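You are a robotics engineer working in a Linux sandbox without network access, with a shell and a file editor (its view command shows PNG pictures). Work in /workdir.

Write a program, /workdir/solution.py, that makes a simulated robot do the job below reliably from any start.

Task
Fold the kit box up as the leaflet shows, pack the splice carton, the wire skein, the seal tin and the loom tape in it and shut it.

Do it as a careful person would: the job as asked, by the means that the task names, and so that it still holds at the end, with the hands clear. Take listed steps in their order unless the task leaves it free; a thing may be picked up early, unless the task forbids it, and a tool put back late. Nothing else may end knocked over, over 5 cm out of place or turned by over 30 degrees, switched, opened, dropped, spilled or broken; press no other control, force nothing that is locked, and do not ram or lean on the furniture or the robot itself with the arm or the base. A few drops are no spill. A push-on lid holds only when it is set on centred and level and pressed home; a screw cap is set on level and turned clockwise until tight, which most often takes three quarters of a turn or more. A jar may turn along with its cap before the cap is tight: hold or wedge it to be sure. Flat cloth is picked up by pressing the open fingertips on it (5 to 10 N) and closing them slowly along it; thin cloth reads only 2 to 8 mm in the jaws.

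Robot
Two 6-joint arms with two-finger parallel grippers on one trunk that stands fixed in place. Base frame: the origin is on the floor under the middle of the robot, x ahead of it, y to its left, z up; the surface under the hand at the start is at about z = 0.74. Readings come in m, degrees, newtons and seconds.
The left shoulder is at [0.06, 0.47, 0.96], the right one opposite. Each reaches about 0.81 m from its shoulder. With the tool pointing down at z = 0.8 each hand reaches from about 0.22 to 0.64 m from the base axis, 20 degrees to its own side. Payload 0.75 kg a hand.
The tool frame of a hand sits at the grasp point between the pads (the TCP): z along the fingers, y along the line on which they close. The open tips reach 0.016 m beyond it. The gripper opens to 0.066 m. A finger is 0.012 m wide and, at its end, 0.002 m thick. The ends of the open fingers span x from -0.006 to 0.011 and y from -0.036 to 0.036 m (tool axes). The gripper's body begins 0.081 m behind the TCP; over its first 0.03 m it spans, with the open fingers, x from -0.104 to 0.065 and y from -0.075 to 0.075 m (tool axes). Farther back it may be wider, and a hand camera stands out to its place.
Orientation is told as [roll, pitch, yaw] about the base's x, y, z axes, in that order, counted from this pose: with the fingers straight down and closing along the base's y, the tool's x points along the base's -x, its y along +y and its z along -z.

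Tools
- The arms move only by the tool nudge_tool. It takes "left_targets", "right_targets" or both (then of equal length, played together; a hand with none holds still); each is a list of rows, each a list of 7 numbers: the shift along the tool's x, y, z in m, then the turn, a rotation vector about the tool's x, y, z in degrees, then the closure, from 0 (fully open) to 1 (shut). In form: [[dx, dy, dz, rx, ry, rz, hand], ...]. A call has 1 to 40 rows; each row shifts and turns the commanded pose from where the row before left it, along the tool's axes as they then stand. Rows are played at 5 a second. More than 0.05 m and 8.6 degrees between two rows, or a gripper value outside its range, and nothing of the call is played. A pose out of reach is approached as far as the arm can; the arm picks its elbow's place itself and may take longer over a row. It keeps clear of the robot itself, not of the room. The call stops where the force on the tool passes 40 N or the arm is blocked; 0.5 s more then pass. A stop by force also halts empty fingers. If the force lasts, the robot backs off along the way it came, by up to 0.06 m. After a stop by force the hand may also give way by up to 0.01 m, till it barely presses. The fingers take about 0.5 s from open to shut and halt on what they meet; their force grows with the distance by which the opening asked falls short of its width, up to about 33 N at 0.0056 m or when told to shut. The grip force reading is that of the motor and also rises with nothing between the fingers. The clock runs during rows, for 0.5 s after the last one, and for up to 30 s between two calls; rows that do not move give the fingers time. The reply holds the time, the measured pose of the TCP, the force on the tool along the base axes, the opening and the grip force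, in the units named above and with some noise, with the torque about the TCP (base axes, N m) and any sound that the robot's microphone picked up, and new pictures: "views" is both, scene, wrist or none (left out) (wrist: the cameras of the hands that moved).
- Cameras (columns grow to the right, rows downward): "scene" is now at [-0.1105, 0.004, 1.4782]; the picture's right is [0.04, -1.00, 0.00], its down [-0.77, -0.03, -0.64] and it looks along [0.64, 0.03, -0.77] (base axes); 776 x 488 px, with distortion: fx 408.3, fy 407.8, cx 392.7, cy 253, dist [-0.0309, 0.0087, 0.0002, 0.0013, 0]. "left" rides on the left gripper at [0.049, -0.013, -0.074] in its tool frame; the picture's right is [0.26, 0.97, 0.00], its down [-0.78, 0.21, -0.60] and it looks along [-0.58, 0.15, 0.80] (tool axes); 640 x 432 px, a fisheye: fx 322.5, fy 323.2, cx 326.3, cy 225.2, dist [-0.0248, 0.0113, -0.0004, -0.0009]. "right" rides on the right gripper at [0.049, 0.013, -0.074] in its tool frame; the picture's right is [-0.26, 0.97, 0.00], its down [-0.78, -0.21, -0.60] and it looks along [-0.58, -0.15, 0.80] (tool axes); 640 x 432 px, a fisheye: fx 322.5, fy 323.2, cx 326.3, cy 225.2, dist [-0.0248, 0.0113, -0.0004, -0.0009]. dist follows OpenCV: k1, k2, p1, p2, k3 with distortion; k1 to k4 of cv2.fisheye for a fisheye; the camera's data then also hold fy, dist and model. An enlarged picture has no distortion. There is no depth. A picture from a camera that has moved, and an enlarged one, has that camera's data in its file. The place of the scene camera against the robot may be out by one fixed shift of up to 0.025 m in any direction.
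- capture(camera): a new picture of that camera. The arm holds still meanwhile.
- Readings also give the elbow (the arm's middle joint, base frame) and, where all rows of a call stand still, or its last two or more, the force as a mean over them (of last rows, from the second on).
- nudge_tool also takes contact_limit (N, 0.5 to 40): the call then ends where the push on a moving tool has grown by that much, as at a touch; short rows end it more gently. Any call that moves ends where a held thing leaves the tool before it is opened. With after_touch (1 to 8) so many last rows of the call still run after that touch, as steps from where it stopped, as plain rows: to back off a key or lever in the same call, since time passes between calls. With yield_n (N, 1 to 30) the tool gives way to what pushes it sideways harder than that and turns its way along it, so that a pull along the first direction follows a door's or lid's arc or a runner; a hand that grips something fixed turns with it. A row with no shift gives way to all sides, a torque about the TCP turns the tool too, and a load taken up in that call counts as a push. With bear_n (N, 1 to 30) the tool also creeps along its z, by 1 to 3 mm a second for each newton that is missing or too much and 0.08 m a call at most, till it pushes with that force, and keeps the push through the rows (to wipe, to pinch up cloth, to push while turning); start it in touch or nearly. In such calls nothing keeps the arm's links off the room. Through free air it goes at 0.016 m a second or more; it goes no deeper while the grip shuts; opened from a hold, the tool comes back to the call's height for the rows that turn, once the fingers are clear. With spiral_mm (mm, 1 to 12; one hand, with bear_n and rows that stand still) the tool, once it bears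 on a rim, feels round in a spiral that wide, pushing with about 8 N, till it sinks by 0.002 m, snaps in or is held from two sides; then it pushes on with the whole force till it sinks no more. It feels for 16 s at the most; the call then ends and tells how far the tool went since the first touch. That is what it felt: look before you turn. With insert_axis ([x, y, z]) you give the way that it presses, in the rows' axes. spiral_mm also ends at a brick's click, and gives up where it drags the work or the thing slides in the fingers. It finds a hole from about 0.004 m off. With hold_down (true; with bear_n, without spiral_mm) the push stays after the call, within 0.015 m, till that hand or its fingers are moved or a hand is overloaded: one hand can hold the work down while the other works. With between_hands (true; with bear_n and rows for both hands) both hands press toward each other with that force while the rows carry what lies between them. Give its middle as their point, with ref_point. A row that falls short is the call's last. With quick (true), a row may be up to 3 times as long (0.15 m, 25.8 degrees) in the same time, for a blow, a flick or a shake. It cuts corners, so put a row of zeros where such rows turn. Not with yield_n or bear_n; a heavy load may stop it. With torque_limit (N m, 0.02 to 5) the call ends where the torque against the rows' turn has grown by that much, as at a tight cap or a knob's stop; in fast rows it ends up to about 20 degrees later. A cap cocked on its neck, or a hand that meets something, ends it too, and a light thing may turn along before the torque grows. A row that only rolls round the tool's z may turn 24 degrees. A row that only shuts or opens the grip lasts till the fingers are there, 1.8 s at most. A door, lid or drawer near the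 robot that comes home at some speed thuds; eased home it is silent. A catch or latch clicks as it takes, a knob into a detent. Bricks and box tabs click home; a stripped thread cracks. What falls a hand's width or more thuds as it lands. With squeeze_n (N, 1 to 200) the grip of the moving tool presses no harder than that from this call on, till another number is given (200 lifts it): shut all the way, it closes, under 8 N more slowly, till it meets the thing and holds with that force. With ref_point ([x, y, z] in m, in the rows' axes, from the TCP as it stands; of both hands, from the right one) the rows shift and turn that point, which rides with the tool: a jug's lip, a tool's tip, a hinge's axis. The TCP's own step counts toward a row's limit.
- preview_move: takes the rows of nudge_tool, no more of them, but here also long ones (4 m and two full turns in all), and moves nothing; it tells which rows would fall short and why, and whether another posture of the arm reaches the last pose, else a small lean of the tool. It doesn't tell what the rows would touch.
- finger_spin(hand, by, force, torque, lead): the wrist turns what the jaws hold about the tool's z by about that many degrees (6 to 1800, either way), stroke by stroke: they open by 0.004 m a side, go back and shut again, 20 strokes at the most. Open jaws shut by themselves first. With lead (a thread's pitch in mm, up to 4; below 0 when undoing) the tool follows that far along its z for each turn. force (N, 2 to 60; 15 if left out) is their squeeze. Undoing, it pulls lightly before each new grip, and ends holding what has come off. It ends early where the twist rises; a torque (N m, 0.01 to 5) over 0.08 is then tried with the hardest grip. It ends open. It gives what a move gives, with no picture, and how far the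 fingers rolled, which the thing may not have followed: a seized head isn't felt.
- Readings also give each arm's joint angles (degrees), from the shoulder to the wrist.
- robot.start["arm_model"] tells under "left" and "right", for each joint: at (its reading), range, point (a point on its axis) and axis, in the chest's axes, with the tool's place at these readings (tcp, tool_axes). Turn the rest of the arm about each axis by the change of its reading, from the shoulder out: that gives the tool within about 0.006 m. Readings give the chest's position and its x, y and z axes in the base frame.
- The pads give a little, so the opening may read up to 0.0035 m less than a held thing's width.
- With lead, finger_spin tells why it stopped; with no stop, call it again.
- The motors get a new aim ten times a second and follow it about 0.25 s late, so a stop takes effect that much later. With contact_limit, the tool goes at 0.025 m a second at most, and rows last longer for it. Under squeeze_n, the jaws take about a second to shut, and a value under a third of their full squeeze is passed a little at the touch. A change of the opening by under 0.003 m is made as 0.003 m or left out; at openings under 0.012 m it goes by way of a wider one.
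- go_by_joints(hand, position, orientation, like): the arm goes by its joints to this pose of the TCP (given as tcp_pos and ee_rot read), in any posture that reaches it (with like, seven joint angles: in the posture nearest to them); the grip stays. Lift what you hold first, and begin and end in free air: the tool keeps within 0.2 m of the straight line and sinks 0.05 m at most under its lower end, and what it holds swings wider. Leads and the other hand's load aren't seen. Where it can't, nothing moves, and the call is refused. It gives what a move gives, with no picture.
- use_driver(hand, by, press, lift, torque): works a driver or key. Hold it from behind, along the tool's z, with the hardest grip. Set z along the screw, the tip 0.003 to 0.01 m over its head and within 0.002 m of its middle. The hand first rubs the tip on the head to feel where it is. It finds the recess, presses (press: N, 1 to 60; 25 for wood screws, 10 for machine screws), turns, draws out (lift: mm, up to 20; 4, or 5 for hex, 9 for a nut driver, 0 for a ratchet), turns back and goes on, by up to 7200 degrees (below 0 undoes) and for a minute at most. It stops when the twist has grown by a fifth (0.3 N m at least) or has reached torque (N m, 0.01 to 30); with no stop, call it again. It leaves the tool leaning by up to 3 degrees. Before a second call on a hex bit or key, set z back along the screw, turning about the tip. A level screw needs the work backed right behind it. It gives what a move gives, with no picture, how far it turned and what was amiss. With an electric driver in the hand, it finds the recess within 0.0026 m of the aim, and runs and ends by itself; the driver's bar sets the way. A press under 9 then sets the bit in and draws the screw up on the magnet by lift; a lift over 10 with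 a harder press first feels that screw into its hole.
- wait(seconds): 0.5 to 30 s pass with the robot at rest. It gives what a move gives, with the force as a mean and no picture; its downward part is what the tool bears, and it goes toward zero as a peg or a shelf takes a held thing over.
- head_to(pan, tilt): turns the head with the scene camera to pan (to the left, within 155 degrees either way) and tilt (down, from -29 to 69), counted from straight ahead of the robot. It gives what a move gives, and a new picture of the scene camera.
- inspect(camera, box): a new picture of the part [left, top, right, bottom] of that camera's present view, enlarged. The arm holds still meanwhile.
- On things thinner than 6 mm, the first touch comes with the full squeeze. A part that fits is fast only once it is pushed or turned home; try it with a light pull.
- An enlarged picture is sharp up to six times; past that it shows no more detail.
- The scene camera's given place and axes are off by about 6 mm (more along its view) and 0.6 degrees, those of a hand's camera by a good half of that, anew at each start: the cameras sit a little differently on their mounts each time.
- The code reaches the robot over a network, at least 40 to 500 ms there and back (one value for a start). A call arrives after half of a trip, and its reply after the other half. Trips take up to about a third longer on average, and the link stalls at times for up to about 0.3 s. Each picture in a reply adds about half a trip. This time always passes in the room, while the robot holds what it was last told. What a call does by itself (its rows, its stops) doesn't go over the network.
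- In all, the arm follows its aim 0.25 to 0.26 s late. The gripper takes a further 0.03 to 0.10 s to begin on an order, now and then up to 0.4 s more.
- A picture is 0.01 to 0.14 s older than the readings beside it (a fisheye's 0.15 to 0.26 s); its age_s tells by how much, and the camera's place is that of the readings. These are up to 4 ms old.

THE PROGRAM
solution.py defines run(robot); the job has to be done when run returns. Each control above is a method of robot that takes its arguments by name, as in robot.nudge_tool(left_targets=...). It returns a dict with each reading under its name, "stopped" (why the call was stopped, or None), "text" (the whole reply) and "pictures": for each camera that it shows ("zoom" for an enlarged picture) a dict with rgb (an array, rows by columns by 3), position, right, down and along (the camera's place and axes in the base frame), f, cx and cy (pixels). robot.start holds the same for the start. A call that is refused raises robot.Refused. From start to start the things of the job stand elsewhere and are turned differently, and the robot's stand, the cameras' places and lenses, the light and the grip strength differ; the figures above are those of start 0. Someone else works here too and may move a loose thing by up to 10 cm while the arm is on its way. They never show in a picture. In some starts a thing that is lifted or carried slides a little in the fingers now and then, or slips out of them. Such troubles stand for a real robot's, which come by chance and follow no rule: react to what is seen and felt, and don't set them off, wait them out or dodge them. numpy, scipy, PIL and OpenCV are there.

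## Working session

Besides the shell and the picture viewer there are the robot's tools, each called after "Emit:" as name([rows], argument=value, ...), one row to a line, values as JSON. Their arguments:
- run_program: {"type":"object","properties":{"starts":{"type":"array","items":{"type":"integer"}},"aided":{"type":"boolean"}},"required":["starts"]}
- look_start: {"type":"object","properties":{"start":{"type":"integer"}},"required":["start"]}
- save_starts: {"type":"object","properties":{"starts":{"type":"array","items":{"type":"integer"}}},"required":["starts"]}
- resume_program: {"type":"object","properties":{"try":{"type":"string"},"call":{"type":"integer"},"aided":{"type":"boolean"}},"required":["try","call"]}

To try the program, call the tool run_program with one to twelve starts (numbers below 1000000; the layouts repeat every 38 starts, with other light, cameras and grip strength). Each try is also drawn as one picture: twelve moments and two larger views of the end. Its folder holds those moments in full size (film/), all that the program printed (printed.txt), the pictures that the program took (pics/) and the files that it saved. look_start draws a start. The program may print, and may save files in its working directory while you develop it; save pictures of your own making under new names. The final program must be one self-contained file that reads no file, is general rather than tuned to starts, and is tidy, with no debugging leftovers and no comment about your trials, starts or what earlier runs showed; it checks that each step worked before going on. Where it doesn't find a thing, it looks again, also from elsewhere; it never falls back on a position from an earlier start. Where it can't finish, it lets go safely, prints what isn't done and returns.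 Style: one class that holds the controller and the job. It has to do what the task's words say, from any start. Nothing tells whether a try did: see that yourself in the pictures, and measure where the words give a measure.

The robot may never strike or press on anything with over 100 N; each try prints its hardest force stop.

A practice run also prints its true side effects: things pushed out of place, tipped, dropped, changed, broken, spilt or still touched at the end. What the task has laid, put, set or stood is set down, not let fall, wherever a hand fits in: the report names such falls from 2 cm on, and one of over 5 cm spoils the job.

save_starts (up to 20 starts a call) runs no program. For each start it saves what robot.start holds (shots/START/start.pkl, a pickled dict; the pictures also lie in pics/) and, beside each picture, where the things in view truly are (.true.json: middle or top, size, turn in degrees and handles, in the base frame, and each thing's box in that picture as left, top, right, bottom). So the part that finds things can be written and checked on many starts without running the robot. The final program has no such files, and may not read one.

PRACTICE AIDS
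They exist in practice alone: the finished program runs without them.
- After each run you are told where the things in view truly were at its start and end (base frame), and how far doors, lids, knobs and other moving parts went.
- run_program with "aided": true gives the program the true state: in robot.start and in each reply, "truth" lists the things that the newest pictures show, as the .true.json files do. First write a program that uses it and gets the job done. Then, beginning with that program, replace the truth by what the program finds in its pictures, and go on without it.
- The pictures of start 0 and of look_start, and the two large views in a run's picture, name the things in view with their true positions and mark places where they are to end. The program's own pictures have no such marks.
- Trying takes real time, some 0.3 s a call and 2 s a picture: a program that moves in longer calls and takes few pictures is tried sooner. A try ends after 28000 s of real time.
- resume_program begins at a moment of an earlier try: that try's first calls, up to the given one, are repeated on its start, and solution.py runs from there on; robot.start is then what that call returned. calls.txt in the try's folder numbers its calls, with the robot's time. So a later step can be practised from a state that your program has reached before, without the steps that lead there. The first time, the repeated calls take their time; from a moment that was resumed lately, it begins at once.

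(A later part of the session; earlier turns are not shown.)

```bash
cd /workdir && sed -n 430,900p solution.py
```

```text
            return place
        score *= distances(middle) > 40
    return None


class BoxJob:
    """The controller and the job. A step that goes amiss raises RuntimeError."""

    def __init__(self, robot):
        self.robot, self.reading = robot, robot.start
        self.mishaps = (RuntimeError, robot.Refused, ValueError, cv2.error)  # the last two: a picture that allows no fit
        self.arm = {}
        for hand in HANDS:
            model = robot.start['arm_model'][hand]
            points = 1000 * np.array([model['point'][1], model['point'][3], model['point'][5], model['tcp']])
            self.arm[hand] = Arm(points[0] + 1000 * np.array(robot.start['chest position']),
                                 *np.linalg.norm(np.diff(points, axis=0), axis=1))
        self.offset = {hand: np.zeros(6) for hand in HANDS}  # true joint angles less read ones
        self.mount = {'scene': np.zeros(6)}  # shift and turn: the scene camera's error, the others' place on the tool
        self.aim = {hand: self.at_rest(hand, OPEN) for hand in HANDS}
        self.box = {'x': 0.0, 'y': 0.0, 'yaw': 0.0, **FLAT}  # as it is taken to be
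        self.seen = dict(self.box)  # as it was last seen
        self.mirror = np.eye(3)
        self.clicks = 0
        self.scene = self.table = self.edge = None  # the whole scene, and what it tells of the table
        self.leaflet = GRID[-1, :, 0]
        self.places = {}  # x, y and yaw of each thing, in the base frame
        self.carried = None  # the thing that was lifted and has not been set down
        self.front, self.rear = 'right', 'left'  # the hands at the front wall's end and at the lid's

    # ------------------------------------------------------------------------------ controller

    def read_joints(self, hand):
        axes = Rotation.from_euler('xyz', self.reading[hand + '_ee_rot'], degrees=True).as_matrix() @ tool(0)
        return inverse(self.arm[hand], 1000 * np.array(self.reading[hand + '_tcp_pos']) + axes @ TIP, axes)

    def at_rest(self, hand, gap):
        """The aim of an arm that was told to stay where it stands."""
        joints = self.read_joints(hand)
        return Aim(joints, gap, NONE, joints, 0, 0)

    def frame(self, box=None):
        """Axes and origin of the box frame in the base frame."""
        box = box or self.box
        return turn(Z * box['yaw']) @ self.mirror, np.array([box['x'], box['y'], TABLE_Z])

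    def joints_for(self, hand, way):
        axes, origin = self.frame()
        return inverse(self.arm[hand], origin + axes @ way.point, axes @ way.axes @ self.mirror) - self.offset[hand]

    def way_of(self, hand, joints=None):
        """The hand's aim, or its pose at these joint readings, as a waypoint in the box frame."""
        axes, origin = self.frame()
        tip, held, _ = forward(self.arm[hand], (self.aim[hand].joints if joints is None else joints) + self.offset[hand])
        return Way(axes.T @ (tip - origin), axes.T @ held @ self.mirror, self.aim[hand].gap, axes.T @ self.aim[hand].force)

    def local(self, points):
        """Points of the base frame in the box frame."""
        axes, origin = self.frame()
        return (points - origin) @ axes

    def where(self, hand):
        return self.way_of(hand, self.read_joints(hand)).point

    def at_leaflet(self, points):
        """Whether any point of the base frame reaches the leaflet, which leans back."""
        return (points[:, 0] - 0.55 * (points[:, 2] - TABLE_Z) > np.interp(points[:, 1], GRID[0, :, 1], self.leaflet)).any()

    def line(self, hand, ways, pace=10, start=None):
        """Rows of joints, opening and force that lead straight through the waypoints, pace mm a row."""
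        last, rows = start or self.way_of(hand), []
        for way in ways:
            swing = turn_vector(way.axes @ last.axes.T)
            count = int(max(np.linalg.norm(way.point - last.point) / pace, np.linalg.norm(swing) / 6,
                            np.linalg.norm(way.force - last.force) / 5)) + 1
            for t in np.arange(1, count + 1) / count:
                between = Way(last.point + t * (way.point - last.point), turn(t * swing) @ last.axes, way.gap)
                force = self.frame()[0] @ (last.force + t * (way.force - last.force))
                rows.append((self.joints_for(hand, between), way.gap, force))
            last = way
        return rows

    def swing(self, hand, joints, gap, start=None, track=None):
        """Rows that lead through free air by the joints. The fingertips keep to a straight line or a given track,
        and rise where the gripper would meet the box or the leaflet."""
        def bring(between, aim):
            for _ in range(3):
                tip, axes, jacobian = forward(arm, between + self.offset[hand])
                lever = jacobian[:, :3]
                between[:3] += np.linalg.solve(lever.T @ lever + 900 * np.eye(3), lever.T @ (aim - tip)) / DEG
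            return axes

        arm, path = self.arm[hand], np.linspace(self.aim[hand].joints if start is None else start, joints, 25)
        tips = np.linspace(*(forward(arm, path[end] + self.offset[hand])[0] for end in (0, -1)), 25)
        if track is not None:
            tips = self.frame()[1] + track @ self.frame()[0].T
        box, held = np.vstack(self.on_box(self.box, FACES)), []
        for i, (tip, between) in enumerate(zip(tips, path)):
            held.append(bring(between, tip))
            while 0 < i < 24 and (fouls(Way(tip, held[-1], gap), box, 70) or self.at_leaflet(tip + BODY @ held[-1].T)):
                tip += 8 * Z
            bring(between, tip)
        steps = [max(np.linalg.norm(shift) / 36, np.linalg.norm(turn_vector(a.T @ b)) / 7, abs(change).max() / 12, 1e-6)
                 for shift, a, b, change in zip(np.diff(tips, axis=0), held, held[1:], np.diff(path, axis=0))]
        cost = np.cumsum([0, *steps])
        return [(np.array([np.interp(c, cost, angles) for angles in path.T]), gap, NONE) for c in sweep(0, cost[-1], 1)]

    def row(self, hand, joints, gap, force):
        """One row for the robot. The aim leads by the joints' friction and by what the force bends them."""
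        arm, last = self.arm[hand], self.aim[hand]
        tip, axes, jacobian = forward(arm, joints + self.offset[hand])
        if (joints < JOINT_LOW).any() or (joints > JOINT_HIGH).any() or (tip + BODY @ axes.T)[:, 2].min() < TABLE_Z + 8:
            raise RuntimeError(f'the {hand} arm does not reach')
        push = jacobian.T @ force / STIFFNESS
        sense = np.clip(last.sense + 15 * (joints + push - last.joints - last.push), -1, 1)
        sent = joints + push + lag(arm, joints, sense)
        tip, axes, _ = forward(arm, last.sent)
        while True:
            new_tip, new_axes, _ = forward(arm, sent)
            shift, swing = axes.T @ (new_tip - new_axes @ TIP - tip + axes @ TIP), turn_vector(axes.T @ new_axes)
            if np.linalg.norm(shift) < 49 and np.linalg.norm(swing) < 8.5:
                break
            sent = sent + (last.sent - sent) / 8
        self.aim[hand] = Aim(joints, gap, force, sent, sense, push)
        return [float(v) for v in (*shift / 1000, *swing, np.clip(1 - gap / OPEN, 0, 1))]

    def play(self, paths, settle=0, loaded=False, **options):
        """Plays each hand's rows, and then as many still ones as settle says."""
        first, count = 0, max(map(len, paths.values())) + settle
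        while first < count:
            last, before = min(count, first + 40), dict(self.aim)
            try:
                self.hear(self.robot.nudge_tool(**options, **{
                    hand + '_targets': [self.row(hand, *rows[min(i, len(rows) - 1)]) for i in range(first, last)]
                    for hand, rows in paths.items()}))
            except self.mishaps:
                self.aim = before
                raise
            stopped = self.reading['stopped'] or ''
            if stopped or 'now the measured' in self.reading['text']:
                slipped = re.search(r'row (\d+).*left the tool', stopped)  # as a wall that gives way does, too
                self.aim.update({hand: self.at_rest(hand, self.aim[hand].gap) for hand in HANDS})
                if loaded or not slipped:
                    raise RuntimeError(f'a move was cut short ({stopped})')
                last = first + max(1, int(slipped[1]) - 2)
                paths = {**{hand: [aim[:3]] for hand, aim in before.items()}, **paths}
            first = last

    def hear(self, reading):
        self.reading = reading
        self.clicks += sum(sounds.count('click') for sounds in re.findall('heard:.*', reading['text']))

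    def move(self, hand, ways, pace=10, settle=0, **options):
        self.play({hand: self.line(hand, ways, pace)}, settle, **options)

    def bear(self, hand, ways):
        """Goes through waypoints that press down, at the height at which the fingers are found to rest."""
        sunk = 0
        for way in ways:
            self.move(hand, [way._replace(point=way.point + sunk * Z)])
            sunk = np.clip(self.where(hand)[2] - way.point[2], -8, 8)

    def follow(self, ways, change, pace=20, settle=0):
        """Changes the box's place and creases step by step. ways gives each hand's waypoint for the box as it is."""
        start = dict(self.box)

        def rows_at(share):
            self.box.update({key: start[key] + share * (end - start[key]) for key, end in change.items()})
            return [(self.joints_for(hand, way()), way().gap, self.frame()[0] @ way().force) for hand, way in ways.items()]

        count = 1
        for hand, *rows in zip(ways, *map(rows_at, np.linspace(0, 1, 5))):
            tips, axes, _ = zip(*(forward(self.arm[hand], row[0]) for row in rows))
            count = max(count, np.linalg.norm(np.diff(tips, axis=0), axis=1).sum() / pace,
                        sum(np.linalg.norm(turn_vector(a.T @ b)) for a, b in zip(axes, axes[1:])) / 7)
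        self.play(dict(zip(ways, zip(*map(rows_at, sweep(0, 1, 1 / count))))), settle)

    def approach(self, hand, way, back):
        """Goes through the air to a place back from the waypoint, then straight to it."""
        self.play({hand: self.swing(hand, self.joints_for(hand, way._replace(point=way.point + back)), way.gap)}, 1)
        self.trim(hand)
        self.move(hand, [way], 20)

    def trim(self, hand):
        """A stop shifts the robot's commanded pose. A hand at rest in free air shows by how much."""
        aim, miss = self.aim[hand], np.linalg.norm(self.where(hand) - self.way_of(hand).point)
        if 2.5 < miss < 20:
            self.aim[hand] = aim._replace(sent=aim.sent + (1 - 1.5 / miss) * (self.read_joints(hand) - aim.joints))

    def withdraw(self, hand, *shifts, gap=None):
        """Eases off and draws the hand back by one shift after the other."""
        way = self.way_of(hand)
        self.move(hand, [Way(way.point + shift, way.axes, way.gap if gap is None else gap)
                         for shift in np.cumsum([NONE, *shifts], axis=0)], 25)

    def park(self, *hands, aside=0):
        """Takes the hands out of the camera's view of the table."""
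        rests = {hand: np.array([(aside - 8) * (1 if hand == 'left' else -1), -78, 90, 0, 75, 0.0]) for hand in hands}
        paths = {hand: self.swing(hand, rest, self.aim[hand].gap) for hand, rest in rests.items() if abs(rest - self.aim[hand].joints).max() > 2}
        if paths:
            self.play(paths)

    def wait(self, seconds):
        self.hear(self.robot.wait(seconds=seconds))

    # --------------------------------------------------------------------------------- looking

    def scene_view(self, picture):
        told = as_told(picture)
        return View(picture, told.position + self.mount['scene'][:3], turn(self.mount['scene'][3:]) @ told.axes)

    def hand_view(self, hand, picture, joints):
        tip, axes, _ = forward(self.arm[hand], joints + self.offset[hand])
        return View(picture, tip + axes @ self.mount[hand][:3], axes @ turn(self.mount[hand][3:]))

    def fit_errors(self, scene, shots, place):
        """Finds the joints' and the cameras' errors with which all pictures show the blank's outline in one place."""
        edges = {hand: [card_edges(picture) for picture, _ in shots[hand]] for hand in HANDS}
        lines = [card_edges(scene, 1000), *edges['left'], *edges['right']]
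        told, corners = {}, {}
        for hand in HANDS:
            poses = [(as_told(picture), *forward(self.arm[hand], joints)) for picture, joints in shots[hand]]
            told[hand] = np.median([np.r_[(view.position - tip) @ axes, turn_vector(axes.T @ view.axes)]
                                    for view, tip, axes, _ in poses], axis=0)
            corners[hand] = tip_corners([picture for picture, _ in shots[hand]], told[hand])

        def misses(values):
            moved, (self.mount['scene'], *errors) = place + values[:3], values[3:].reshape(5, 6)
            views = [self.scene_view(scene)]
            for hand, offset, mount in zip(HANDS, errors[::2], errors[1::2]):
                aim = told[hand][3:] + mount[3:]
                self.offset[hand], self.mount[hand] = offset, np.r_[seen_from(corners[hand] @ turn(aim).T) + mount[:3], aim]
                views += [self.hand_view(hand, *shot) for shot in shots[hand]]
            points = [onto_plane(view.position, seen @ view.axes.T, CARD) for view, seen in zip(views, lines)]
            blur = [np.ones(len(points[0]))] + [np.maximum(((on - view.position) ** 2).sum(1) / 250 ** 2, 1)
                                                for view, on in zip(views[1:], points[1:])]
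            return off_blank((np.vstack(points) - moved * (1, 1, 0)) @ turn(Z * moved[2])) / np.concatenate(blur)

        spread = np.array([40, 40, 4] + [15, 15, 15, 0.6, 0.6, 0.6] + [1.2, 0.3, 0.5, 3, 3, 3, 0.5, 0.5, 0.5, 0.4, 0.4, 0.4] * 2)
        values, miss = robust_fit(misses, spread, np.r_[np.geomspace(50, 1.5, 14), 1.5, 1.5])
        if np.median(abs(miss)) > 1.2:
            raise RuntimeError('the pictures of the blank do not agree')
        return place + values[:3]

    def on_box(self, box, shapes):
        """Where points of the panels, given as on the flat blank, lie in the base frame."""
        axes, origin = self.frame(box)
        return [origin + (points @ rotation.T + shift) @ axes.T
                for points, (rotation, shift) in zip(shapes.values(), (panel_frame(box, name) for name in shapes))]

    def fit_box(self, view, creases):
        """Fits the box's place and these creases to its outline and its dark cut edges.
        Returns the share of the box at which the picture and the fit disagree."""
        def likeness(box):
            if not all(-25 * (name in EARS) - 6 < box[name] < 125 for name in creases):
                return -np.inf
            return (evidence[covered(view, self.on_box(box, SLABS))].sum()
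                    + 70 * sample(seams, project(view, np.vstack(self.on_box(box, RIMS)))).sum()
                    - sum(min(abs(box[name] - self.box[name]), 20) for name in creases))

        masks, pixel = colours(view.picture), np.linalg.norm(self.frame()[1] - view.position) / view.picture['f']
        evidence = np.where(masks['card'], 1, np.where(masks['dark'], 0, -1)).astype('f4') * pixel ** 2
        seams = cv2.morphologyEx(masks['light'], cv2.MORPH_BLACKHAT, np.ones((int(3 / pixel) * 2 + 1,) * 2))
        seams = cv2.GaussianBlur(np.clip(seams - 0.1, 0, 0.6) * ~masks['table'], (0, 0), 1.5 / pixel)
        slides = [{'x': 0.5}, {'y': 0.5}, {'yaw': 0.2}]
        folds = [{name: 1} for name in creases] + [{first: 1, second: -1} for chain in (FRONT, COVER)
                                                   for first, second in combinations(chain, 2) if {first, second} <= set(creases)]
        rounds = [*((slides, step, 3) for step in (48, 24, 12, 6)), (folds, 4, 8), (slides + folds, 4, 3), (slides + folds, 2, 3),
                  (folds, 3, 30), *((slides + folds, step, 2) for step in (3, 2, 1, 1, 0.5))]
        guesses = [self.box, {**self.box, **{name: self.seen[name] for name in creases}}]
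        self.box = max((climb(likeness, guess, rounds) for guess in guesses[guesses[0] == guesses[1]:]), key=likeness)
        self.seen = dict(self.box)
        cover, (_, patches) = covered(view, self.on_box(self.box, SLABS)), cv2.connectedComponents(masks['card'].astype('u1'))
        things = covered(view, [solid(THINGS[name].body, place) for name, place in self.places.items()])
        return np.where(cover, masks['table'] & ~things, masks['card'] & np.isin(patches, patches[cover])).sum() / cover.sum()

    def zoom(self, points, margin):
        """An enlarged view of the part of the scene that holds these points."""
        pixels = project(self.scene, points)
        part = np.clip([pixels.min(0) - margin, pixels.max(0) + margin], 0, self.scene.picture['rgb'].shape[1::-1])
        return self.scene_view(self.robot.inspect(camera='scene', box=[int(v) for v in part.ravel()])['pictures']['zoom'])

    def look(self, *creases):
        """Measures the box's place and these creases. Where the box is not well in view, it looks again."""
        for margin, limit in ((18, 0.03), (60, 0), (18, 0.05)):
            view = self.zoom(np.vstack(self.on_box(self.box, SLABS)), margin)
            wrong = self.fit_box(view, creases)
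            cover = covered(view, self.on_box(self.box, SLABS))
            if wrong < limit and cover.sum() == cover[3:-3, 3:-3].sum():
                return
        raise RuntimeError('the box does not look as it should')

    def seek_blank(self):
        """Turns the head until the flat blank is in view. Returns its place and turn."""
        self.park(*HANDS)
        for tilt, pan in product((52, 35), (0, 25, -25)):
            self.scene = as_told(self.robot.head_to(pan=pan, tilt=tilt)['pictures']['scene'])
            seen, *place = find_blank(self.scene)
            if seen > 0.6:
                return place
        raise RuntimeError('the blank is not in sight')

    def calibrate(self):
        """Finds the blank and views it with all cameras, which tells their errors and those of the arms."""
        place = self.seek_blank()
        blank = np.vstack(self.on_box({**FLAT, **dict(zip(('x', 'y', 'yaw'), place))}, SLABS))
        scene, shots = self.zoom(blank, 15).picture, {hand: [] for hand in HANDS}
        middle = np.clip(place[1] + 120 * cos(place[2]), -60, 60)
        for x, y, z, yaw, lean_x, lean_y in SURVEY:
            self.play({hand: self.swing(hand, inverse(self.arm[hand], np.array([x, middle - s * y, TABLE_Z + z]),
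                                                      tool(s * yaw, lean_x, s * lean_y)), OPEN)
                       for hand, s in zip(HANDS, (-1, 1))}, 2, views='wrist')
            for hand in HANDS:
                shots[hand].append((self.reading['pictures'][hand], self.read_joints(hand)))
        self.park(*HANDS)
        self.box.update(zip(('x', 'y', 'yaw'), self.fit_errors(scene, shots, np.array(place))))
        if cos(self.box['yaw']) < 0:
            self.mirror, self.front, self.rear = np.diag([1.0, -1, 1]), 'left', 'right'
            self.box['yaw'] = self.box['yaw'] % 360 - 180
        self.scene = self.scene_view(self.scene.picture)
        self.map_table()

    def map_table(self):
        """Finds the table's near edge and, for each y, the x at which the leaflet stands."""
        masks = {colour: from_above(self.scene, mask) > 0.5 for colour, mask in colours(self.scene.picture).items()}
        x, y, _ = np.moveaxis(GRID, -1, 0)
        top = (masks['table'] | masks['card'])[:, abs(y[0]) < 400].mean(1)
        self.edge = x[(top < 0.5) & (x[:, 0] < self.box['x']), 0].max(initial=x.min())
        _, patches = cv2.connectedComponents((masks['white'] & (x > self.box['x'])).astype('u1'))
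        leaflet = patches == 1 + np.bincount(patches.ravel(), minlength=2)[1:].argmax()
        self.leaflet = minimum_filter1d(np.where(leaflet, x, x.max()).min(0), 15)
        self.table = (x > self.edge) & (x < self.leaflet) & (abs(y) < 500)

    def table_views(self):
        """The table, part by part from the scene camera, and then from the hands."""
        for y in (-440, 0, 440):
            yield self.zoom(solid(Shape(560, 560, 0, 0, True), (490, y, 0)), 0)
        for hand in HANDS:
            yield self.hand_view(hand, self.robot.capture(camera=hand)['pictures'][hand], self.read_joints(hand))

    def find_things(self):
        """Looks for the four things. Those not seen, it seeks with the arms elsewhere."""
        self.places = {}
        for aside in (0, 25, -25):
            self.park(*HANDS, aside=aside)
            for view in self.table_views():
                found = {name: find_thing(view, name) for name in THINGS if name not in self.places}
                self.places.update({name: place for name, place in found.items() if place is not None})
                if len(self.places) == len(THINGS):
                    return
        raise RuntimeError('not in sight: ' + ', '.join(name for name in THINGS if name not in self.places))

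    # --------------------------------------------------------------------------------- folding

    def hold(self, hand, x, y, axes, force=11):
        """Presses a point of the blank flat on the table with the shut fingers."""
        name = 'lid' if y > PANELS['lid'].hinge[1] else 'floor'
        arc = [on_panel({key: angle * share for key, angle in self.box.items()}, name, np.array([x, y, CARD / 2]))
               for share in np.linspace(1, 0, 6 if name == 'lid' else 1)]
        self.approach(hand, Way(arc[0] + 12 * Z, axes, 0), 90 * Z)
        self.move(hand, [Way(point, axes, 0) for point in arc] + [Way(arc[-1], axes, 0, -force * Z)])

    def touch_down(self, hand, way):
        """Feels for the table at the waypoint. Returns how far from it the fingers came to rest."""
        for height in (0, -3, -6, -9, -12):
            self.move(hand, [way._replace(point=way.point + height * Z)], 4)
            miss = self.where(hand) - way.point
            if miss[2] - height > 3.5:
                return miss
        raise RuntimeError('the fingers did not meet the table')

    def slide_to_end(self, hand, name, x, axes):
        """Slides a fingertip along the table up to the end of a panel. It goes on a circle round the shoulder:
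        pushed away from the shoulder, it digs in or rides over. Returns that end, and how far off it was met."""
        panel, (frame, origin) = PANELS[name], self.frame()
        out, end = panel.out, panel.hinge * Y + panel.depth * panel.out + x * X
        slide = unit(frame.T @ np.cross(Z, origin + frame @ end - self.arm[hand].shoulder))
        slide *= -np.sign(slide @ out)
        run_up = 8.5 * slide / (slide @ out)
        self.approach(hand, by_finger(end + run_up + 14 * Z, axes, out), 70 * Z)
        miss = self.touch_down(hand, by_finger(end + run_up, axes, out))
        self.move(hand, [by_finger(end + miss, axes, out, 4 * slide + up * Z) for up in sweep(-2.6, -1, 0.3)], 4)
        miss[:2] = (self.where(hand) - by_finger(end, axes, out).point)[:2]
        return end, miss

    def scoop_ear(self, hand, name, x):
        """Rubs the end of a flat ear up with a fingertip until its crease takes a set."""
        panel, axes, rise = PANELS[name], tool(0, 0, 12), 54
        out, (end, miss) = panel.out, self.slide_to_end(hand, name, x, axes)

        def way(arc, share=1.0):
            rotation, shift = panel_frame({**FLAT, name: arc / panel.depth / DEG}, name)
            return by_finger(rotation @ (end - CARD / 2 * Z) + shift + miss, axes, out,
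                             share * rotation @ (min(arc / 19, 1.3) * Z - 5 * out))

        self.move(hand, [way(arc) for arc in (0, 0, 1, 2, 4, 6, 9, 12, 15, *sweep(15, rise, 5))], settle=2)
        self.move(hand, [way(rise * (1 + 2 * share) / 3, share) for share in sweep(1, 0, 0.2)])
        self.withdraw(hand, 20 * out, 40 * Z)
        self.box[name] = 24

    def scoop_front(self, hand):
        """Rubs the end of the inner wall up. The fingertip rolls over its corner, which lifts the edge off the table."""
        def axes(arc):
            return (turn(Z * np.interp(arc, (16, 20), (-7, 8))) @ turn(X * np.interp(arc, (4, 16), (10, 22)))
                    @ turn(Y * np.interp(arc, (4, 16), (-2, 28))) @ tool(0))

        def way(arc, share=1.0):
            rotation, shift = panel_frame({**FLAT, 'front wall': arc / 100 / DEG}, 'inner wall')
            off = miss - 6 * (axes(arc) - axes(0))[:, 0] - np.clip((arc - 30) / 6, 0, 10) * Z
            return by_finger(rotation @ (end - CARD / 2 * Z) + shift + off, axes(arc), -Y,
                             share * rotation @ (min(arc / 12, 2.4) * Z + np.interp(arc, (20, 70), (6, 3)) * Y))

        end, miss = self.slide_to_end(hand, 'inner wall', 0, axes(0))
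        for arcs in ([0, 0, 1, 2, 4], sweep(4, 16, 2.1), [18, 20], [25, 30, 35], sweep(35, 110, 6)):
            self.move(hand, [way(arc) for arc in arcs])
        self.move(hand, [way(110 * (1 + 2 * share) / 3, share) for share in sweep(1, 0, 0.2)])
        self.withdraw(hand, -25 * Y, 40 * Z)
        self.box['front wall'] = 23

    def lever_side(self, hand, side, ear):
        """Slides a finger under the scooped ear, pinches it and levers the side off the table with it."""
        out, rest, angle = PANELS[side].out, self.box[side], 52
        spot, axes = PANELS[ear].hinge + 2 * out - 26 * Y, turn(X * 45) @ tool(0, -10 * out[0])

        def way(fold, gap, force=0):
            roll = turn(np.cross(out, Z) * fold)
            point = on_panel({**self.box, ear: 45, side: fold}, ear, spot)
            return Way(point, roll @ axes, gap, force * roll @ unit(2 * Z - out))

        self.approach(hand, by_finger(spot - 48 * Y + 7 * Z, axes, -Y, gap=40), 30 * Z - 10 * Y)
        self.move(hand, [by_finger(spot - 12 * Y + 7 * Z, axes, -Y, gap=40),
                         by_finger(way(rest, 0).point - 6 * Z, axes, -Y, gap=26), way(rest, 14)] + [way(rest, 0)] * 3)
        self.move(hand, [way(fold, 0, 3) for fold in sweep(rest, angle, 5)] + [way(angle, 0, 3)] * 10)
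        self.move(hand, [way(fold, 0) for fold in sweep(angle, angle / 2, 5)] + [way(angle / 2, 30)] * 2)
        self.withdraw(hand, -60 * way(angle / 2, 0).axes[:, 2])
        self.box.update({side: 25, ear: 23})

    def pinch(self, name, point, axes, gap=0, force=NONE):
        """The waypoint that rides on a panel, given as on the flat blank."""
        rotation, shift = panel_frame(self.box, name)
        return Way(rotation @ point + shift, rotation @ axes, gap, rotation @ force)

    def bend(self, hand, name, point, axes, bent, sprung):
        """Pinches a panel that stands in the air, takes the creases to the angles in bent, and lets go at sprung."""
        grip = partial(self.pinch, name, point, axes)
        clear = 400 - point[1]
        self.approach(hand, grip(50), -clear * grip().axes[:, 2])
        self.move(hand, [grip()], settle=2)
        self.follow({hand: grip}, bent, settle=8)
        self.follow({hand: grip}, sprung)
        self.withdraw(hand, NONE, -clear * grip().axes[:, 2], gap=40)

    def push_over(self, hand, name, along, stance, angle):
        """Pushes a half-raised panel on past upright with one finger and keeps it there while its crease yields.
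        stance lists the panel's angle and, for each, the tool's yaw and leans."""
        panel, rest = PANELS[name], max(self.box[name], 20)
        foot, bite = panel.hinge + along + CARD / 2 * Z, 12
        folds, *leans = np.transpose(stance)

        def way(fold, force, back=0):
            axes = tool(*(np.interp(fold, folds, values) for values in leans))
            up = cos(fold) * panel.out + sin(fold) * Z
            ahead = cos(fold) * Z - sin(fold) * panel.out
            point = foot + panel.depth * up - bite * (Z if fold < 90 else up) - CARD / 2 * ahead
            if fold < 90:
                ahead = (cos(fold) * Z / 2 - panel.out) / (cos(fold) ** 2 / 2 + sin(fold))
            back += 6 * abs(axes[:, 0] @ panel.out) - np.interp(fold, (60, 88), (2.5, 0))
            return by_finger(point + back * panel.out, axes, panel.out, force * ahead, 56)

        def resistance(fold):
            return min(5 * (fold - rest), 90 + fold / 2) / (panel.depth - bite * (fold > 90))
```

```bash
cd /workdir && sed -n 900,1200p solution.py
```

```text
            return min(5 * (fold - rest), 90 + fold / 2) / (panel.depth - bite * (fold > 90))

        self.approach(hand, way(rest, 0, 12), 80 * Z)
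        for part in np.array_split(np.r_[rest, sweep(rest, angle, 8)], 5):
            self.move(hand, [way(fold, resistance(fold)) for fold in part])
        for _ in range(2):  # the last degrees take force: the ears meet the flat walls
            self.move(hand, [way(angle, 11)._replace(point=self.where(hand))], 3)
        self.wait(6)
        self.move(hand, [way(fold, resistance(angle) * (fold - 90) / (angle - 90)) for fold in sweep(angle, 90, 12)])
        self.withdraw(hand, 70 * Z)
        self.box[name] = 82

    def push_ear(self, hand, name, axes, angle):
        """Sweeps an ear of a standing side inward by its end, with the shut fingers, and keeps it there."""
        panel, rest = PANELS[name], self.box[name]
        spot = panel.hinge + (panel.depth - 9) * panel.out + 4 * np.sign(panel.hinge[0]) * X

        def way(fold, force=0.0):
            rotation, shift = panel_frame({**self.box, name: fold}, name)
            return Way(rotation @ (spot - 10 * Z) + shift, axes, 0, force * rotation[:, 2])

        self.approach(hand, way(rest - 16), 80 * Z)
        for folds in (sweep(rest - 16, rest + 35, 12), sweep(rest + 35, angle, 12)):
            self.move(hand, [way(fold, np.clip((fold - rest) / 20, 0, 1.5)) for fold in folds], 12)
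            if np.linalg.norm(self.where(hand) - self.way_of(hand).point) > 12:
                raise RuntimeError(f'the {name} is caught')
        self.wait(2.5)
        self.move(hand, [way(fold) for fold in sweep(angle, 60, 20)], 18)
        self.withdraw(hand, 80 * Z)
        self.box[name] = 0.57 * angle

    def roll_front(self, hand):
        """Stands the scooped front wall up and rolls its inner wall over the ears. One finger leads the inner wall
        near its end and draws it back as it presses, lest the front wall wedge the ears. The other backs the front wall."""
        def raising(fold, force, back=0):
            end = on_panel({'front wall': fold, 'wall top': 0, 'inner wall': 0}, 'inner wall', -196 * Y - 2 * Z)
            return leading(end[1] - back, end[2] - np.interp(fold, (50, 80), (16, 10)), 25, min(fold, 46), force * Y)

        def leading(y, z, lean, gap, force=NONE):
            return by_finger(y * Y + z * Z, tool(0, 0, lean), Y, force, gap)

        rest = self.box['front wall']
        if self.box['wall top'] + self.box['inner wall'] < 40:
            self.approach(hand, raising(rest, 0, 12), 30 * Z - 10 * Y)
            self.move(hand, [raising(rest, 0), *(raising(fold, 1) for fold in sweep(rest, 90, 8)),
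                             leading(-82, 89, 30, 46, 2 * Y), leading(-67, 79, 35, 50, Y - Z)])
        else:
            self.approach(hand, leading(-130, 72, 35, OPEN), 40 * Z - 10 * Y)
        self.move(hand, [leading(-53, 62, 35, 50, -2 * Z)], 6)
        for again in range(3):
            for y, z, back in ((-60, 58, 7), (-63, 52, 3), (-63, 46, 1)):
                self.move(hand, [leading(y - again * back, z, 35, 50, -2 * Y - 3.5 * Z)], 6)
            if self.where(hand)[2] < self.way_of(hand).point[2] + 4.5:
                break
            self.move(hand, [leading(-80, 70, 35, 50, -Z)], 6, settle=3)  # ears that prop the wall up spring back
        else:
            raise RuntimeError('the front wall wedges the ears')
        self.move(hand, [leading(-57, 36, 32, 50, -3 * Z)], 4)
        self.move(hand, [leading(-61, 28, 24, 42, -3 * Z)], 4, settle=2)
        self.move(hand, [leading(-70, 18, 15, 30, -2 * Z), leading(-71, 10, 0, 28, -2 * Z)], 5)

    def seat_tabs(self, hand):
        """Squeezes the double wall low down, so that the tabs ride over the floor. Downward strokes, first with
        a light squeeze and then with firmer ones, draw them into their slots."""
        def way(height, gap, push=0):
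            return Way(-93 * Y + height * Z, tool(0), gap, -push * Z)

        def pinch(height, squeezes):
            """Tries the squeezes, with a growing lift that unloads the tabs. Returns the one that shuts the wall."""
            for lift, squeeze in enumerate(squeezes):
                self.move(hand, [way(height, 0, -min(lift, 3))], settle=6, squeeze_n=squeeze)
                if self.reading[hand + '_finger_gap'] < 0.0098:
                    break
            return squeeze

        self.move(hand, [way(10, 20)])
        pinch(9, [200] * 10)
        for height, squeezes in ((36, (5, 8, 12, 17)), (33, (12, 17)), (36, (17, 17)), (33, (17, 22))):
            self.move(hand, [way(14, 15)] * 2 + [way(height, 15)])
            self.move(hand, [way(14, 0, min(pinch(height, squeezes), 10))], 2, settle=1)
            if self.clicks:
                break
        self.move(hand, [way(14, 28)], settle=3, squeeze_n=200)
        self.withdraw(hand, 70 * Z)
        self.box.update(dict.fromkeys(FRONT, 90 if self.clicks else 70))

    def press_wall(self, hand):
        """Presses the top of the double wall level."""
        way = Way(-89.5 * Y + 52 * Z, tool(90), 50)
        self.approach(hand, way._replace(point=way.point + 10 * Z), 30 * Z)
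        self.move(hand, [way._replace(force=-push * Z) for push in (5, 10, 21)], settle=6)
        self.withdraw(hand, 70 * Z)

    def grip_front(self):
        """Takes the box by its double wall."""
        self.approach(self.front, WALL_GRIP._replace(gap=28), 60 * Z)
        self.move(self.front, [WALL_GRIP], settle=3)
        if not 0.005 < self.reading[self.front + '_finger_gap'] < 0.012:
            raise RuntimeError('the fingers missed the front wall')

    def leave_box(self, work):
        """Slides the box, held by its double wall, to where it stands for that work, and lets go."""
        self.follow({self.front: lambda: WALL_GRIP}, self.stand(work), 12, 1)
        self.withdraw(self.front, NONE, NONE, 70 * Z, gap=28)
        self.park(self.front)

    def raise_lid(self):
        """One hand tips the box up so that a finger of the other gets under the flap and stands the back wall up."""
        def tipped(angle=0):
            roll, edge = turn(X * angle), PANELS['front wall'].hinge
            return Way(edge + roll @ (WALL_GRIP.point - edge), roll @ WALL_GRIP.axes, 0, -2 * Z)

        def lifting(back=0):
            slope = self.box['back wall'] + self.box['lid']
            return by_finger(on_panel(self.box, 'flap', np.array([0, 340 + back, 5])),
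                             tool(0, 0, np.interp(slope, (35, 100), (-55, -25))), Y, gap=max(OPEN - slope, 36))

        ways = {self.front: tipped, self.rear: lifting}
        self.approach(self.rear, lifting(36), 40 * Z)
        self.move(self.front, [tipped(12)])
        self.move(self.rear, [lifting()])
        self.move(self.front, [tipped()])
        self.follow(ways, {'back wall': 15, 'lid': 8})
        self.follow(ways, {**self.stand('lid'), 'back wall': 90})
        self.follow(ways, {'lid': 30}, settle=8)
        self.follow(ways, {'back wall': 42, 'lid': 16})
        self.move(self.rear, [lifting(70)], 25)
        self.box.update({'back wall': 35, 'lid': 12})

    def flatten_wing(self, name, angle):
        """One finger pins the lid on the table, and the other swings round it and lays the wing over."""
        out = PANELS[name].out

        def way(inward, height, force=0, share=0, pinned=18):
            spot = (PANELS[name].hinge @ out - pinned) * out + 327 * Y + CARD / 2 * Z
            pin = on_panel({key: fold * share for key, fold in self.box.items()}, 'lid', spot)
            aside = (pinned - inward) * out + height * Z
            return astride(pin + aside - np.sqrt(OPEN ** 2 - aside @ aside) * Y, pin, -force * Z)

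        def laying(fold, force):
            return way(-27 * cos(fold) - 6, min(24, 27 * sin(fold)), force)

        slope = self.box['back wall'] + self.box['lid']
        self.approach(self.rear, way(-55, 5, 0, 1 + 6 / slope, 9), 50 * Z)
        self.move(self.rear, [way(-55, 5, 0, fold / slope, 9) for fold in sweep(slope, 0, 8)], 16)
        self.bear(self.rear, [way(-44, 4, 8), way(-36, 4, 12), way(-28, 12, 13), way(-20, 19, 13)]
                  + [laying(fold, 13) for fold in sweep(70, angle, 18)])
        self.wait(2)
        self.move(self.rear, [laying(fold, 8) for fold in sweep(angle, 50, 20)])
        self.withdraw(self.rear, 100 * Z - 20 * Y)
        self.box.update({'back wall': 0, 'lid': 3, name: 92})

    def lower_lid(self):
        """One hand backs the front wall. The other swings the lid over and ends astride its crease."""
        def pushing(back=0):
            slope = self.box['back wall'] + self.box['lid']
            far, lean = (np.interp(slope, (70, 93, 120, 140, 160, 180), values)
                         for values in ((170, 35, 50, 56, 59, 63), (55, 55, 55, 48, 32, 13)))
            point = on_panel(self.box, 'lid', PANELS['lid'].hinge + far * Y - (CARD / 2 + back) * Z)
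            return by_finger(point, tool(0, 0, -lean), -Y)

        self.approach(self.front, Way(-100 * Y + 25 * Z, tool(0, 0, 45), 0), 40 * Z - 40 * Y)
        self.approach(self.rear, pushing(15), 90 * Y + 20 * Z)
        for change in ({'back wall': 58, 'lid': 14}, {'back wall': 79, 'lid': 14}, {'back wall': 90, 'lid': 25}, {'lid': 50}, {'lid': 70}):
            self.follow({self.rear: pushing}, change, 14)

    def tuck_flap(self):
        """One hand backs the back wall. The other, astride the flap's crease, turns the flap in and presses the lid home."""
        def effort():
            return np.clip((self.box['flap'] - rest) / 10, 0, 4) * Y

        def top():
            return on_panel(self.box, 'lid', PANELS['flap'].hinge - 25 * Y - CARD / 2 * Z)

        def tucking():
            return astride(on_panel(self.box, 'flap', PANELS['flap'].hinge + 24 * Y - CARD / 2 * Z), top(), effort() - Z)

        def backing():
            return by_finger(98 * Y + 36 * Z, tool(0, 0, -42), Y, -effort())

        rest, ways = self.box['flap'], {self.rear: backing, self.front: tucking}
        self.withdraw(self.front, -50 * Y + 40 * Z, 115 * Z)
        self.box['lid'] = 69
        self.approach(self.front, tucking(), 70 * Z + 28 * Y)
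        self.move(self.rear, [backing()])
        self.follow(ways, {'flap': 112}, 3, settle=2)
        self.follow(ways, {'flap': 105, 'lid': 82}, 5, settle=1)
        self.play({self.rear: self.line(self.rear, [backing()._replace(force=NONE)]),
                   self.front: self.line(self.front, [by_finger(top(), tool(0, 0, 10), Y, -Z, 50)])}, 1)
        self.box.update(lid=90, flap=90)
        self.move(self.front, [by_finger(top(), tool(0, 0, 10), Y, -push * Z, 50) for push in (2, 4)], 6, settle=3)
        self.withdraw(self.rear, 10 * Y + 10 * Z, 80 * Z)
        self.withdraw(self.front, 90 * Z)

    # ---------------------------------------------------------------------------------- things

    def reaches(self, hand, way):
        """Whether the arm takes the waypoint with ease, and clear of the leaflet."""
        joints, (axes, origin) = self.joints_for(hand, way), self.frame()
        return ((joints > JOINT_LOW + 16).all() and (joints < JOINT_HIGH - 4).all() and joints[4] > 18
                and not self.at_leaflet(origin + (way.point + BODY @ way.axes.T) @ axes.T))

    def obstacles(self, but):
        """Points on the box and on the other things, in the box frame."""
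        return self.local(np.vstack(self.on_box(self.box, FACES) + [
            solid(THINGS[name].body, place) for name, place in self.places.items() if name != but]))

    def pressing(self, hand, point, force=0):
        """The waypoint at which the shut fingers press on a point, leaning away from the shoulder as its distance asks."""
        away = (point - self.local(self.arm[hand].shoulder))[:2]
        lean = np.interp(np.linalg.norm(away), (540, 720), (0, 45))
        return Way(point, turn(Z * bearing(away)) @ tool(0, lean), 0, -force * Z)

    def rake(self, hand, name):
        """Draws a thing toward the shoulder, with the fingertips on its top."""
        top = self.local(np.r_[self.places[name][:2], TABLE_Z + THINGS[name].body.top])
        way = self.pressing(hand, top, 4)
        self.approach(hand, self.pressing(hand, top + 12 * Z), 50 * Z)
        self.bear(hand, [way] + [way._replace(point=top + far * unit((self.local(self.arm[hand].shoulder) - top) * (1, 1, 0)))
                                 for far in (20, 45, 70, 95)])
        self.withdraw(hand, 70 * Z)

    def grips(self, hand, name, target, headings):
        """The waypoints at which to take a thing and to set it down, or None. The tool leans along the thing's length."""
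        def ways(point, turns, axes, gap):
            each = [Way(point, turn(Z * heading) @ axes, gap) for heading in turns]
            return [way for way in each if all(self.reaches(hand, way._replace(point=point + up * Z)) for up in (0, 70))]

        def effort(pair):
            first, last = (self.joints_for(hand, way) for way in pair)
            return abs(first - last)[3:].sum() + abs(first[5]) + 500 * sum(fouls(way, obstacles, -3) for way in pair)

        body, (x, y, yaw), obstacles = THINGS[name].body, self.places[name], self.obstacles(name)
        source = self.local(np.array([x, y, TABLE_Z + GRIP_HEIGHT]))
        source[2] += CARD * (abs(source[:2]).max() < 90)
        turns = bearing(turn(Z * yaw)[:, 0] @ self.frame()[0]) + np.arange(0, 360, 180 if body.length > body.width else 15)
        for lean in (0, 7, 14):
            pairs = [pair for axes in (tool(0, lean), tool(180, lean)) for pair in product(
                ways(source, turns, axes, OPEN), ways(target + GRIP_HEIGHT * Z, headings, axes, body.width + 9))]
            if pairs:
                return min(pairs, key=effort)
        return None

    def track(self, hand, name, first, last):
        """The lowest way for a carried thing over the box and the other things, straight or round their far side."""
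        obstacles, shoulder, tracks = self.obstacles(name), self.local(self.arm[hand].shoulder), []
        for aside in (0, 40, 80, 120):
            points = np.linspace(first, last, 25)
            out = (points - shoulder) * (1, 1, 0)
            far = np.linalg.norm(out, axis=1)
            points += out * (np.clip(580 - far, 0, aside * sin(np.linspace(0, 180, 25))) / far)[:, None]
            apart = np.linalg.norm(points[:, None, :2] - obstacles[:, :2], axis=2) - THINGS[name].body.length / 2
            points[:, 2] = np.maximum((obstacles[:, 2] + np.interp(apart, (25, 250), (22, -200))).max(1), 30)
            tracks.append(points)
        return min(tracks, key=lambda points: (points[:, 2] ** 2).mean())

    def aim_at(self, hand, name, target, headings):
        """Brings the hand down over a thing by the hand's own camera, which looks from other heights after a miss.
        Returns the waypoints to take the thing and to set it down."""
        misses, close = 0, False
        for _ in range(9):
            grips = self.grips(hand, name, target, headings)
            if grips is None:
                if np.linalg.norm(self.places[name][:2] - self.arm[hand].shoulder[:2]) < 500:
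                    break
                self.rake(hand, name)
                self.find_things()
                continue
            height = ((30, 45, 60) if close else (90, 120, 65))[misses % 3]
            self.play({hand: self.swing(hand, self.joints_for(hand, backed(grips[0], height)), OPEN)}, 2, views='wrist')
            self.trim(hand)
            view = self.hand_view(hand, self.reading['pictures'][hand], self.read_joints(hand))
            place = find_thing(view, name, self.places[name])
            still = place is not None and np.linalg.norm((place - self.places[name])[:2]) < height / 4
            if place is not None:
                self.places[name] = place
            grips = self.grips(hand, name, target, headings)
            if close and still and grips:
                return grips
            if close:
                self.withdraw(hand, 60 * Z)
            if place is None:
                misses += 1
                self.find_things()
            close = still and grips is not None
        raise RuntimeError(f'the {name} cannot be taken where it lies')

    def carry(self, name, target, headings):
        """Takes a thing with a light grip and sets it down at the target, turned to one of the headings."""
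        hand = 'left' if self.places[name][1] > 0 else 'right'
        take, put = self.aim_at(hand, name, target, headings)
        self.move(hand, [backed(take, 25), take])
        if self.where(hand)[2] > take.point[2] + 7:
            raise RuntimeError(f'the fingers did not pass beside the {name}')
        self.move(hand, [take._replace(gap=0)], settle=5, squeeze_n=THINGS[name].squeeze)
        if not self.holds(hand):
            raise RuntimeError(f'the fingers missed the {name}')
        track = self.track(hand, name, take.point, put.point)
        lift, over = self.line(hand, [Way(track[0], take.axes, 0)], 15), Way(track[-1], put.axes, 0)
        self.carried = name
        self.play({hand: lift + self.swing(hand, self.joints_for(hand, over), 0, lift[-1][0], track)}, loaded=True)
```

```bash
cd /workdir && sed -n 1200,1453p solution.py
```

```text
        self.play({hand: lift + self.swing(hand, self.joints_for(hand, over), 0, lift[-1][0], track)}, loaded=True)
        self.trim(hand)
        self.move(hand, [put._replace(gap=0, force=-Z)], loaded=True)
        self.carried = None
        self.move(hand, [put], settle=3, squeeze_n=200)
        self.withdraw(hand, 75 * Z)
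        axes, origin = self.frame()
        self.places[name] = np.r_[(origin + axes @ target)[:2], bearing(axes @ put.axes[:, 0])]
        self.park(hand)

    def holds(self, hand):
        """Whether the shut fingers have one of the things between them."""
        return self.aim[hand].gap == 0 and self.reading[hand + '_finger_gap'] > 0.025

    # ------------------------------------------------------------------------------------- job

    def stand(self, work):
        """Where the box stands for each part of the work: in reach of both hands, and far enough from the table's edge."""
        s = self.mirror[1, 1]
        inset, least, most, y, yaw = {'near side': (128, 402, 500, -50 * s, 0), 'tray': (125, 388, 430, -50 * s, 0),
                                      'lid': (100, 410, 450, 80 * s, 0), 'packing': (85, 400, 450, -50, 25 * s),
                                      'shutting': (90, 410, 450, -20 * s, 0)}[work]
        return {'x': np.clip(self.edge + inset, least, most), 'y': y, 'yaw': yaw}

    def astray(self, work):
        return max(abs(self.box[key] - value) * (4 if key == 'yaw' else 1) for key, value in self.stand(work).items())

    def clear_space(self):
        """Sets aside the things that lie where the blank and the hands have to pass."""
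        tray = self.stand('tray')
        axes, origin = self.frame(tray)
        x, y, _ = np.moveaxis((GRID - origin) @ axes, -1, 0)
        needed = abs(x) < np.interp(y, (-311, -310, -60, -40, 490, 500, 610, 611), (-1, 250, 250, 170, 170, 60, 60, -1))
        for share in np.linspace(0, 1, 8):
            axes, origin = self.frame({key: value + share * (self.box[key] - value) for key, value in tray.items()})
            needed |= off_blank((GRID - origin) @ axes) < 5
        self.find_things()
        for name, thing in THINGS.items():
            place, radius = self.places[name], thing.body.length / 2
            away = distances(place)
            if (needed & (away < radius)).any():
                room = distance_transform_edt(self.table & ~needed, CELL)
                for other in set(THINGS) - {name}:
                    room = np.minimum(room, distances(self.places[other]) - THINGS[other].body.length / 2 - 20)
                far = distances(self.arm['left' if place[1] > 0 else 'right'].shoulder)
                cost = away + 8 * np.maximum(abs(far - 430) - 140, 0) + 40 * np.maximum(radius + 12 - room, 0)
                self.carry(name, self.local(GRID.reshape(-1, 3)[cost.argmin()] + TABLE_Z * Z), range(0, 360, 30))

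    def backed_spot(self, x, y):
        """This point of the blank or, where it lies too near the table's edge or the trunk, one farther in."""
        axes, origin = self.frame()
        spots = np.array([(x, y, CARD)] + [(70, share * y, CARD) for share in (1, 0.75, 0.35)])
        return max(spots, key=lambda spot: min((origin + axes @ spot)[0], max(self.edge + 35, 285)))

    def centre_box(self, work, *creases):
        """Slides the box to where it stands for that work, with the fingertips of one hand on each end."""
        for leeway in (14, 14, 20, 28):
            self.park(*HANDS)
            self.look(*creases)
            if self.astray(work) < leeway:
                return
            spots = {self.front: self.backed_spot(0, -40 if self.box['front wall'] > 12 else -165), self.rear: self.backed_spot(30, 210)}
            for hand, spot in spots.items():
                self.hold(hand, *spot[:2], self.pressing(hand, spot).axes, 8)
            beyond = {key: value + 0.25 * (value - self.box[key]) for key, value in self.stand(work).items()}  # the box trails
            self.follow({hand: partial(self.pressing, hand, spot, 8) for hand, spot in spots.items()}, beyond, 10, 1)
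            for hand in HANDS:
                self.withdraw(hand, 80 * Z)
            self.box.update(self.stand(work))
        raise RuntimeError('the box does not slide into place')

    def work(self, hand, creases, next_move, tries):
        """Looks at the creases and makes the move that next_move picks for what is seen, until it picks none."""
        for left in range(tries, -1, -1):
            self.look(*creases)
            move = next_move()
            if move is None:
                return
            if left:
                move()
                self.park(hand)
        raise RuntimeError(f'the {creases[0]} does not take its fold')

    def raise_side(self, side):
        def next_move():
            if self.box[side] > 79:
                return None
            if self.box[side] > 10:
                return partial(self.push_over, self.front, side, -70 * Y, stance, 148)
            if self.box[ear] > 15:
                return partial(self.lever_side, self.front, side, ear)
            return partial(self.scoop_ear, self.front, ear, 2 + s * next(spots))

        s, ear, spots = PANELS[side].out[0], side.replace('side', 'front ear'), cycle((113, 113, 118, 110))
        stance = [(55, -s * 90, -s * 6, 18 + 7 * s), (88, -s * 18, 0, 8), (120, -s * 18, 0, 8), (145, -s * 35, 0, 5)]
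        self.centre_box('tray' if s > 0 else side, side, ear)
        self.hold(self.rear, -s * 15, 25, tool(70, 10, -27))
        self.work(self.front, (side, ear), next_move, 7)
        self.withdraw(self.rear, 100 * Z)

    def turn_ears(self, hand, stances, least, angle):
        def next_move():
            return next((partial(self.push_ear, hand, ear, axes, angle) for ear, axes in stances.items() if self.box[ear] < least), None)

        self.work(hand, (*stances, *SIDES), next_move, 4)

    def turn_back_ears(self):
        self.centre_box('tray', *SIDES, *EARS)
        self.hold(self.front, 0, -50, tool(-70, 10, 25))
        self.turn_ears(self.rear, {'far back ear': tool(0, 12, -15), 'near back ear': tool(0, 0, -10)}, 80, 160)
        self.withdraw(self.front, 100 * Z)

    def fold_front(self):
        """Turns the front ears in and rolls the front wall over them."""
        def roll():
            self.roll_front(self.front)
            self.seat_tabs(self.front)
            self.park(self.front)
            self.look(*FRONT)
            if self.box['front wall'] > 82:
                self.press_wall(self.front)

        def next_move():
            if self.box['front wall'] > 82 and self.clicks:
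                return None
            if self.box['front wall'] < 14:
                return partial(self.scoop_front, self.front)
            return roll

        self.centre_box('tray', *SIDES, *EARS, *FRONT)
        self.hold(self.rear, 0, 55, tool(70, 10, -22), 13)
        if self.box['front wall'] < 14:
            self.turn_ears(self.front, dict.fromkeys(EARS[:2], tool(0, 0, 8)), 74, 150)
        self.work(self.front, (*FRONT, *SIDES), next_move, 7)
        self.withdraw(self.rear, 100 * Z)

    def fold_lid(self):
        """Stands the back wall up and turns the wings and the flap in, while one hand holds the box."""
        def next_move():
            bent, raised = [wing for wing in WINGS if self.box[wing] > 18], self.box['back wall'] + self.box['lid'] > 25
            loose = [wing for wing in WINGS if self.box[wing] < 84]
            if bent == WINGS and loose:
                return partial(self.flatten_wing, loose[0], 174)
            if not raised:
                return self.raise_lid
            for wing in WINGS:
                if wing not in bent:
                    s = PANELS[wing].out[0]
                    return partial(self.bend, self.rear, wing, s * 110 * X + 293 * Y, turn(Z * -10 * s) @ level, {wing: 100}, {wing: 54})
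            if self.box['flap'] < 38:
                return partial(self.bend, self.rear, 'flap', 346 * Y - 20 * X, level,
                               dict(zip(COVER, (35, 12, 100))), dict(zip(COVER, (40, 14, 54))))
            return None

        level = turn(X * -90) @ tool(0)
        self.park(*HANDS)
        self.look()
        self.grip_front()
        self.work(self.rear, (*COVER, *WINGS), next_move, 12)
        self.leave_box('packing')

    def pack(self):
        """Sets each thing on the box's floor, clear of where the wings and the flap come down."""
        for _ in range(4):
            self.find_things()
            self.look(*COVER)
            slipped, self.carried = self.carried, None
            unpacked = [name for name, thing in THINGS.items()
                        if name == slipped or abs(self.local(solid(thing.body, self.places[name]))[:, :2] - (0, 3)).max() > 85]
            if not unpacked:
                return
            for name in unpacked:
                self.put_box('packing')
                self.carry(name, self.free_slot(name), (90, -90))
        raise RuntimeError('not all things lie in the box')

    def free_slot(self, name):
        """The thing's slot or, where another lies in the way, the nearest free place on the box's floor."""
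        length, width = THINGS[name].body[:2]
        x, y = np.meshgrid(np.linspace(-1, 1, 45) * (74 - width / 2), np.linspace(-1, 1, 45) * (78 - length / 2))
        spots = np.c_[x.ravel(), y.ravel() + 4, np.full(x.size, CARD)]
        others = self.local(np.vstack([np.linspace(ring, ring.mean(0), 3).reshape(-1, 3) for ring in (
            solid(THINGS[other].body, place) for other, place in self.places.items() if other != name)]))
        apart = np.maximum(abs(spots[:, None] - others)[..., :2] - (0, (length - width) / 2), 0)
        room = np.linalg.norm(apart, axis=2).min(1) - width / 2
        wish = self.mirror @ np.r_[THINGS[name].slot, CARD] + 4 * Y
        return spots[np.argmin(np.linalg.norm(spots - wish, axis=1) + 30 * np.maximum(9 - room, 0))]

    def put_box(self, work):
        """Looks at the folded box and, while it is open, slides it to where it stands for that work."""
        self.park(*HANDS)
        self.look(*COVER)
        if self.astray(work) > 24 and self.box['back wall'] + self.box['lid'] < 120:
            self.grip_front()
            self.leave_box(work)
            self.look(*COVER)

    def shut(self):
        for left in (2, 1, 0):
            self.put_box('shutting')
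            if self.box['back wall'] + self.box['lid'] > 175:
                return
            if left:
                self.lower_lid()
                self.tuck_flap()
        raise RuntimeError('the lid does not stay shut')

    def let_go(self):
        """Sets down what a hand carries, opens the fingers and draws both hands clear."""
        for hand in (self.rear, self.front):
            with suppress(*self.mishaps):
                self.wait(1)
                if self.holds(hand):
                    way = self.way_of(hand)
                    self.move(hand, [way._replace(point=np.r_[way.point[:2], GRIP_HEIGHT + CARD])], contact_limit=10)
            with suppress(*self.mishaps):
                way = self.way_of(hand)
                if way.point[2] < 225:
                    gap = 1000 * self.reading[hand + '_finger_gap']
                    self.move(hand, [Way(way.point, way.axes, min(OPEN, gap + 22) if gap > 1 else 0)], settle=3, squeeze_n=200)
                    self.withdraw(hand, -60 * way.axes[:, 2], 40 * Z)
        with suppress(*self.mishaps):
            self.park(*HANDS)

    def steps(self):
        return {'finding the blank': self.calibrate,
                'making room': self.clear_space,
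                'raising the far side': partial(self.raise_side, 'far side'),
                'raising the near side': partial(self.raise_side, 'near side'),
                'turning the back ears in': self.turn_back_ears,
                'rolling the front wall over its ears': self.fold_front,
                'folding the lid': self.fold_lid,
                'packing the things': self.pack,
                'shutting the box': self.shut}

    def run(self):
        to_do = self.steps()
        for title, step in list(to_do.items()):
            for _ in range(4):
                try:
                    step()
                    del to_do[title]
                    break
                except self.mishaps as trouble:
                    print(f'Trouble in {title}: {trouble}.')
                    self.let_go()
            else:
                print(f'Not done: {", ".join(to_do)}.')
                return
        print('The box is folded, packed and shut.')


def run(robot):
    BoxJob(robot).run()
```

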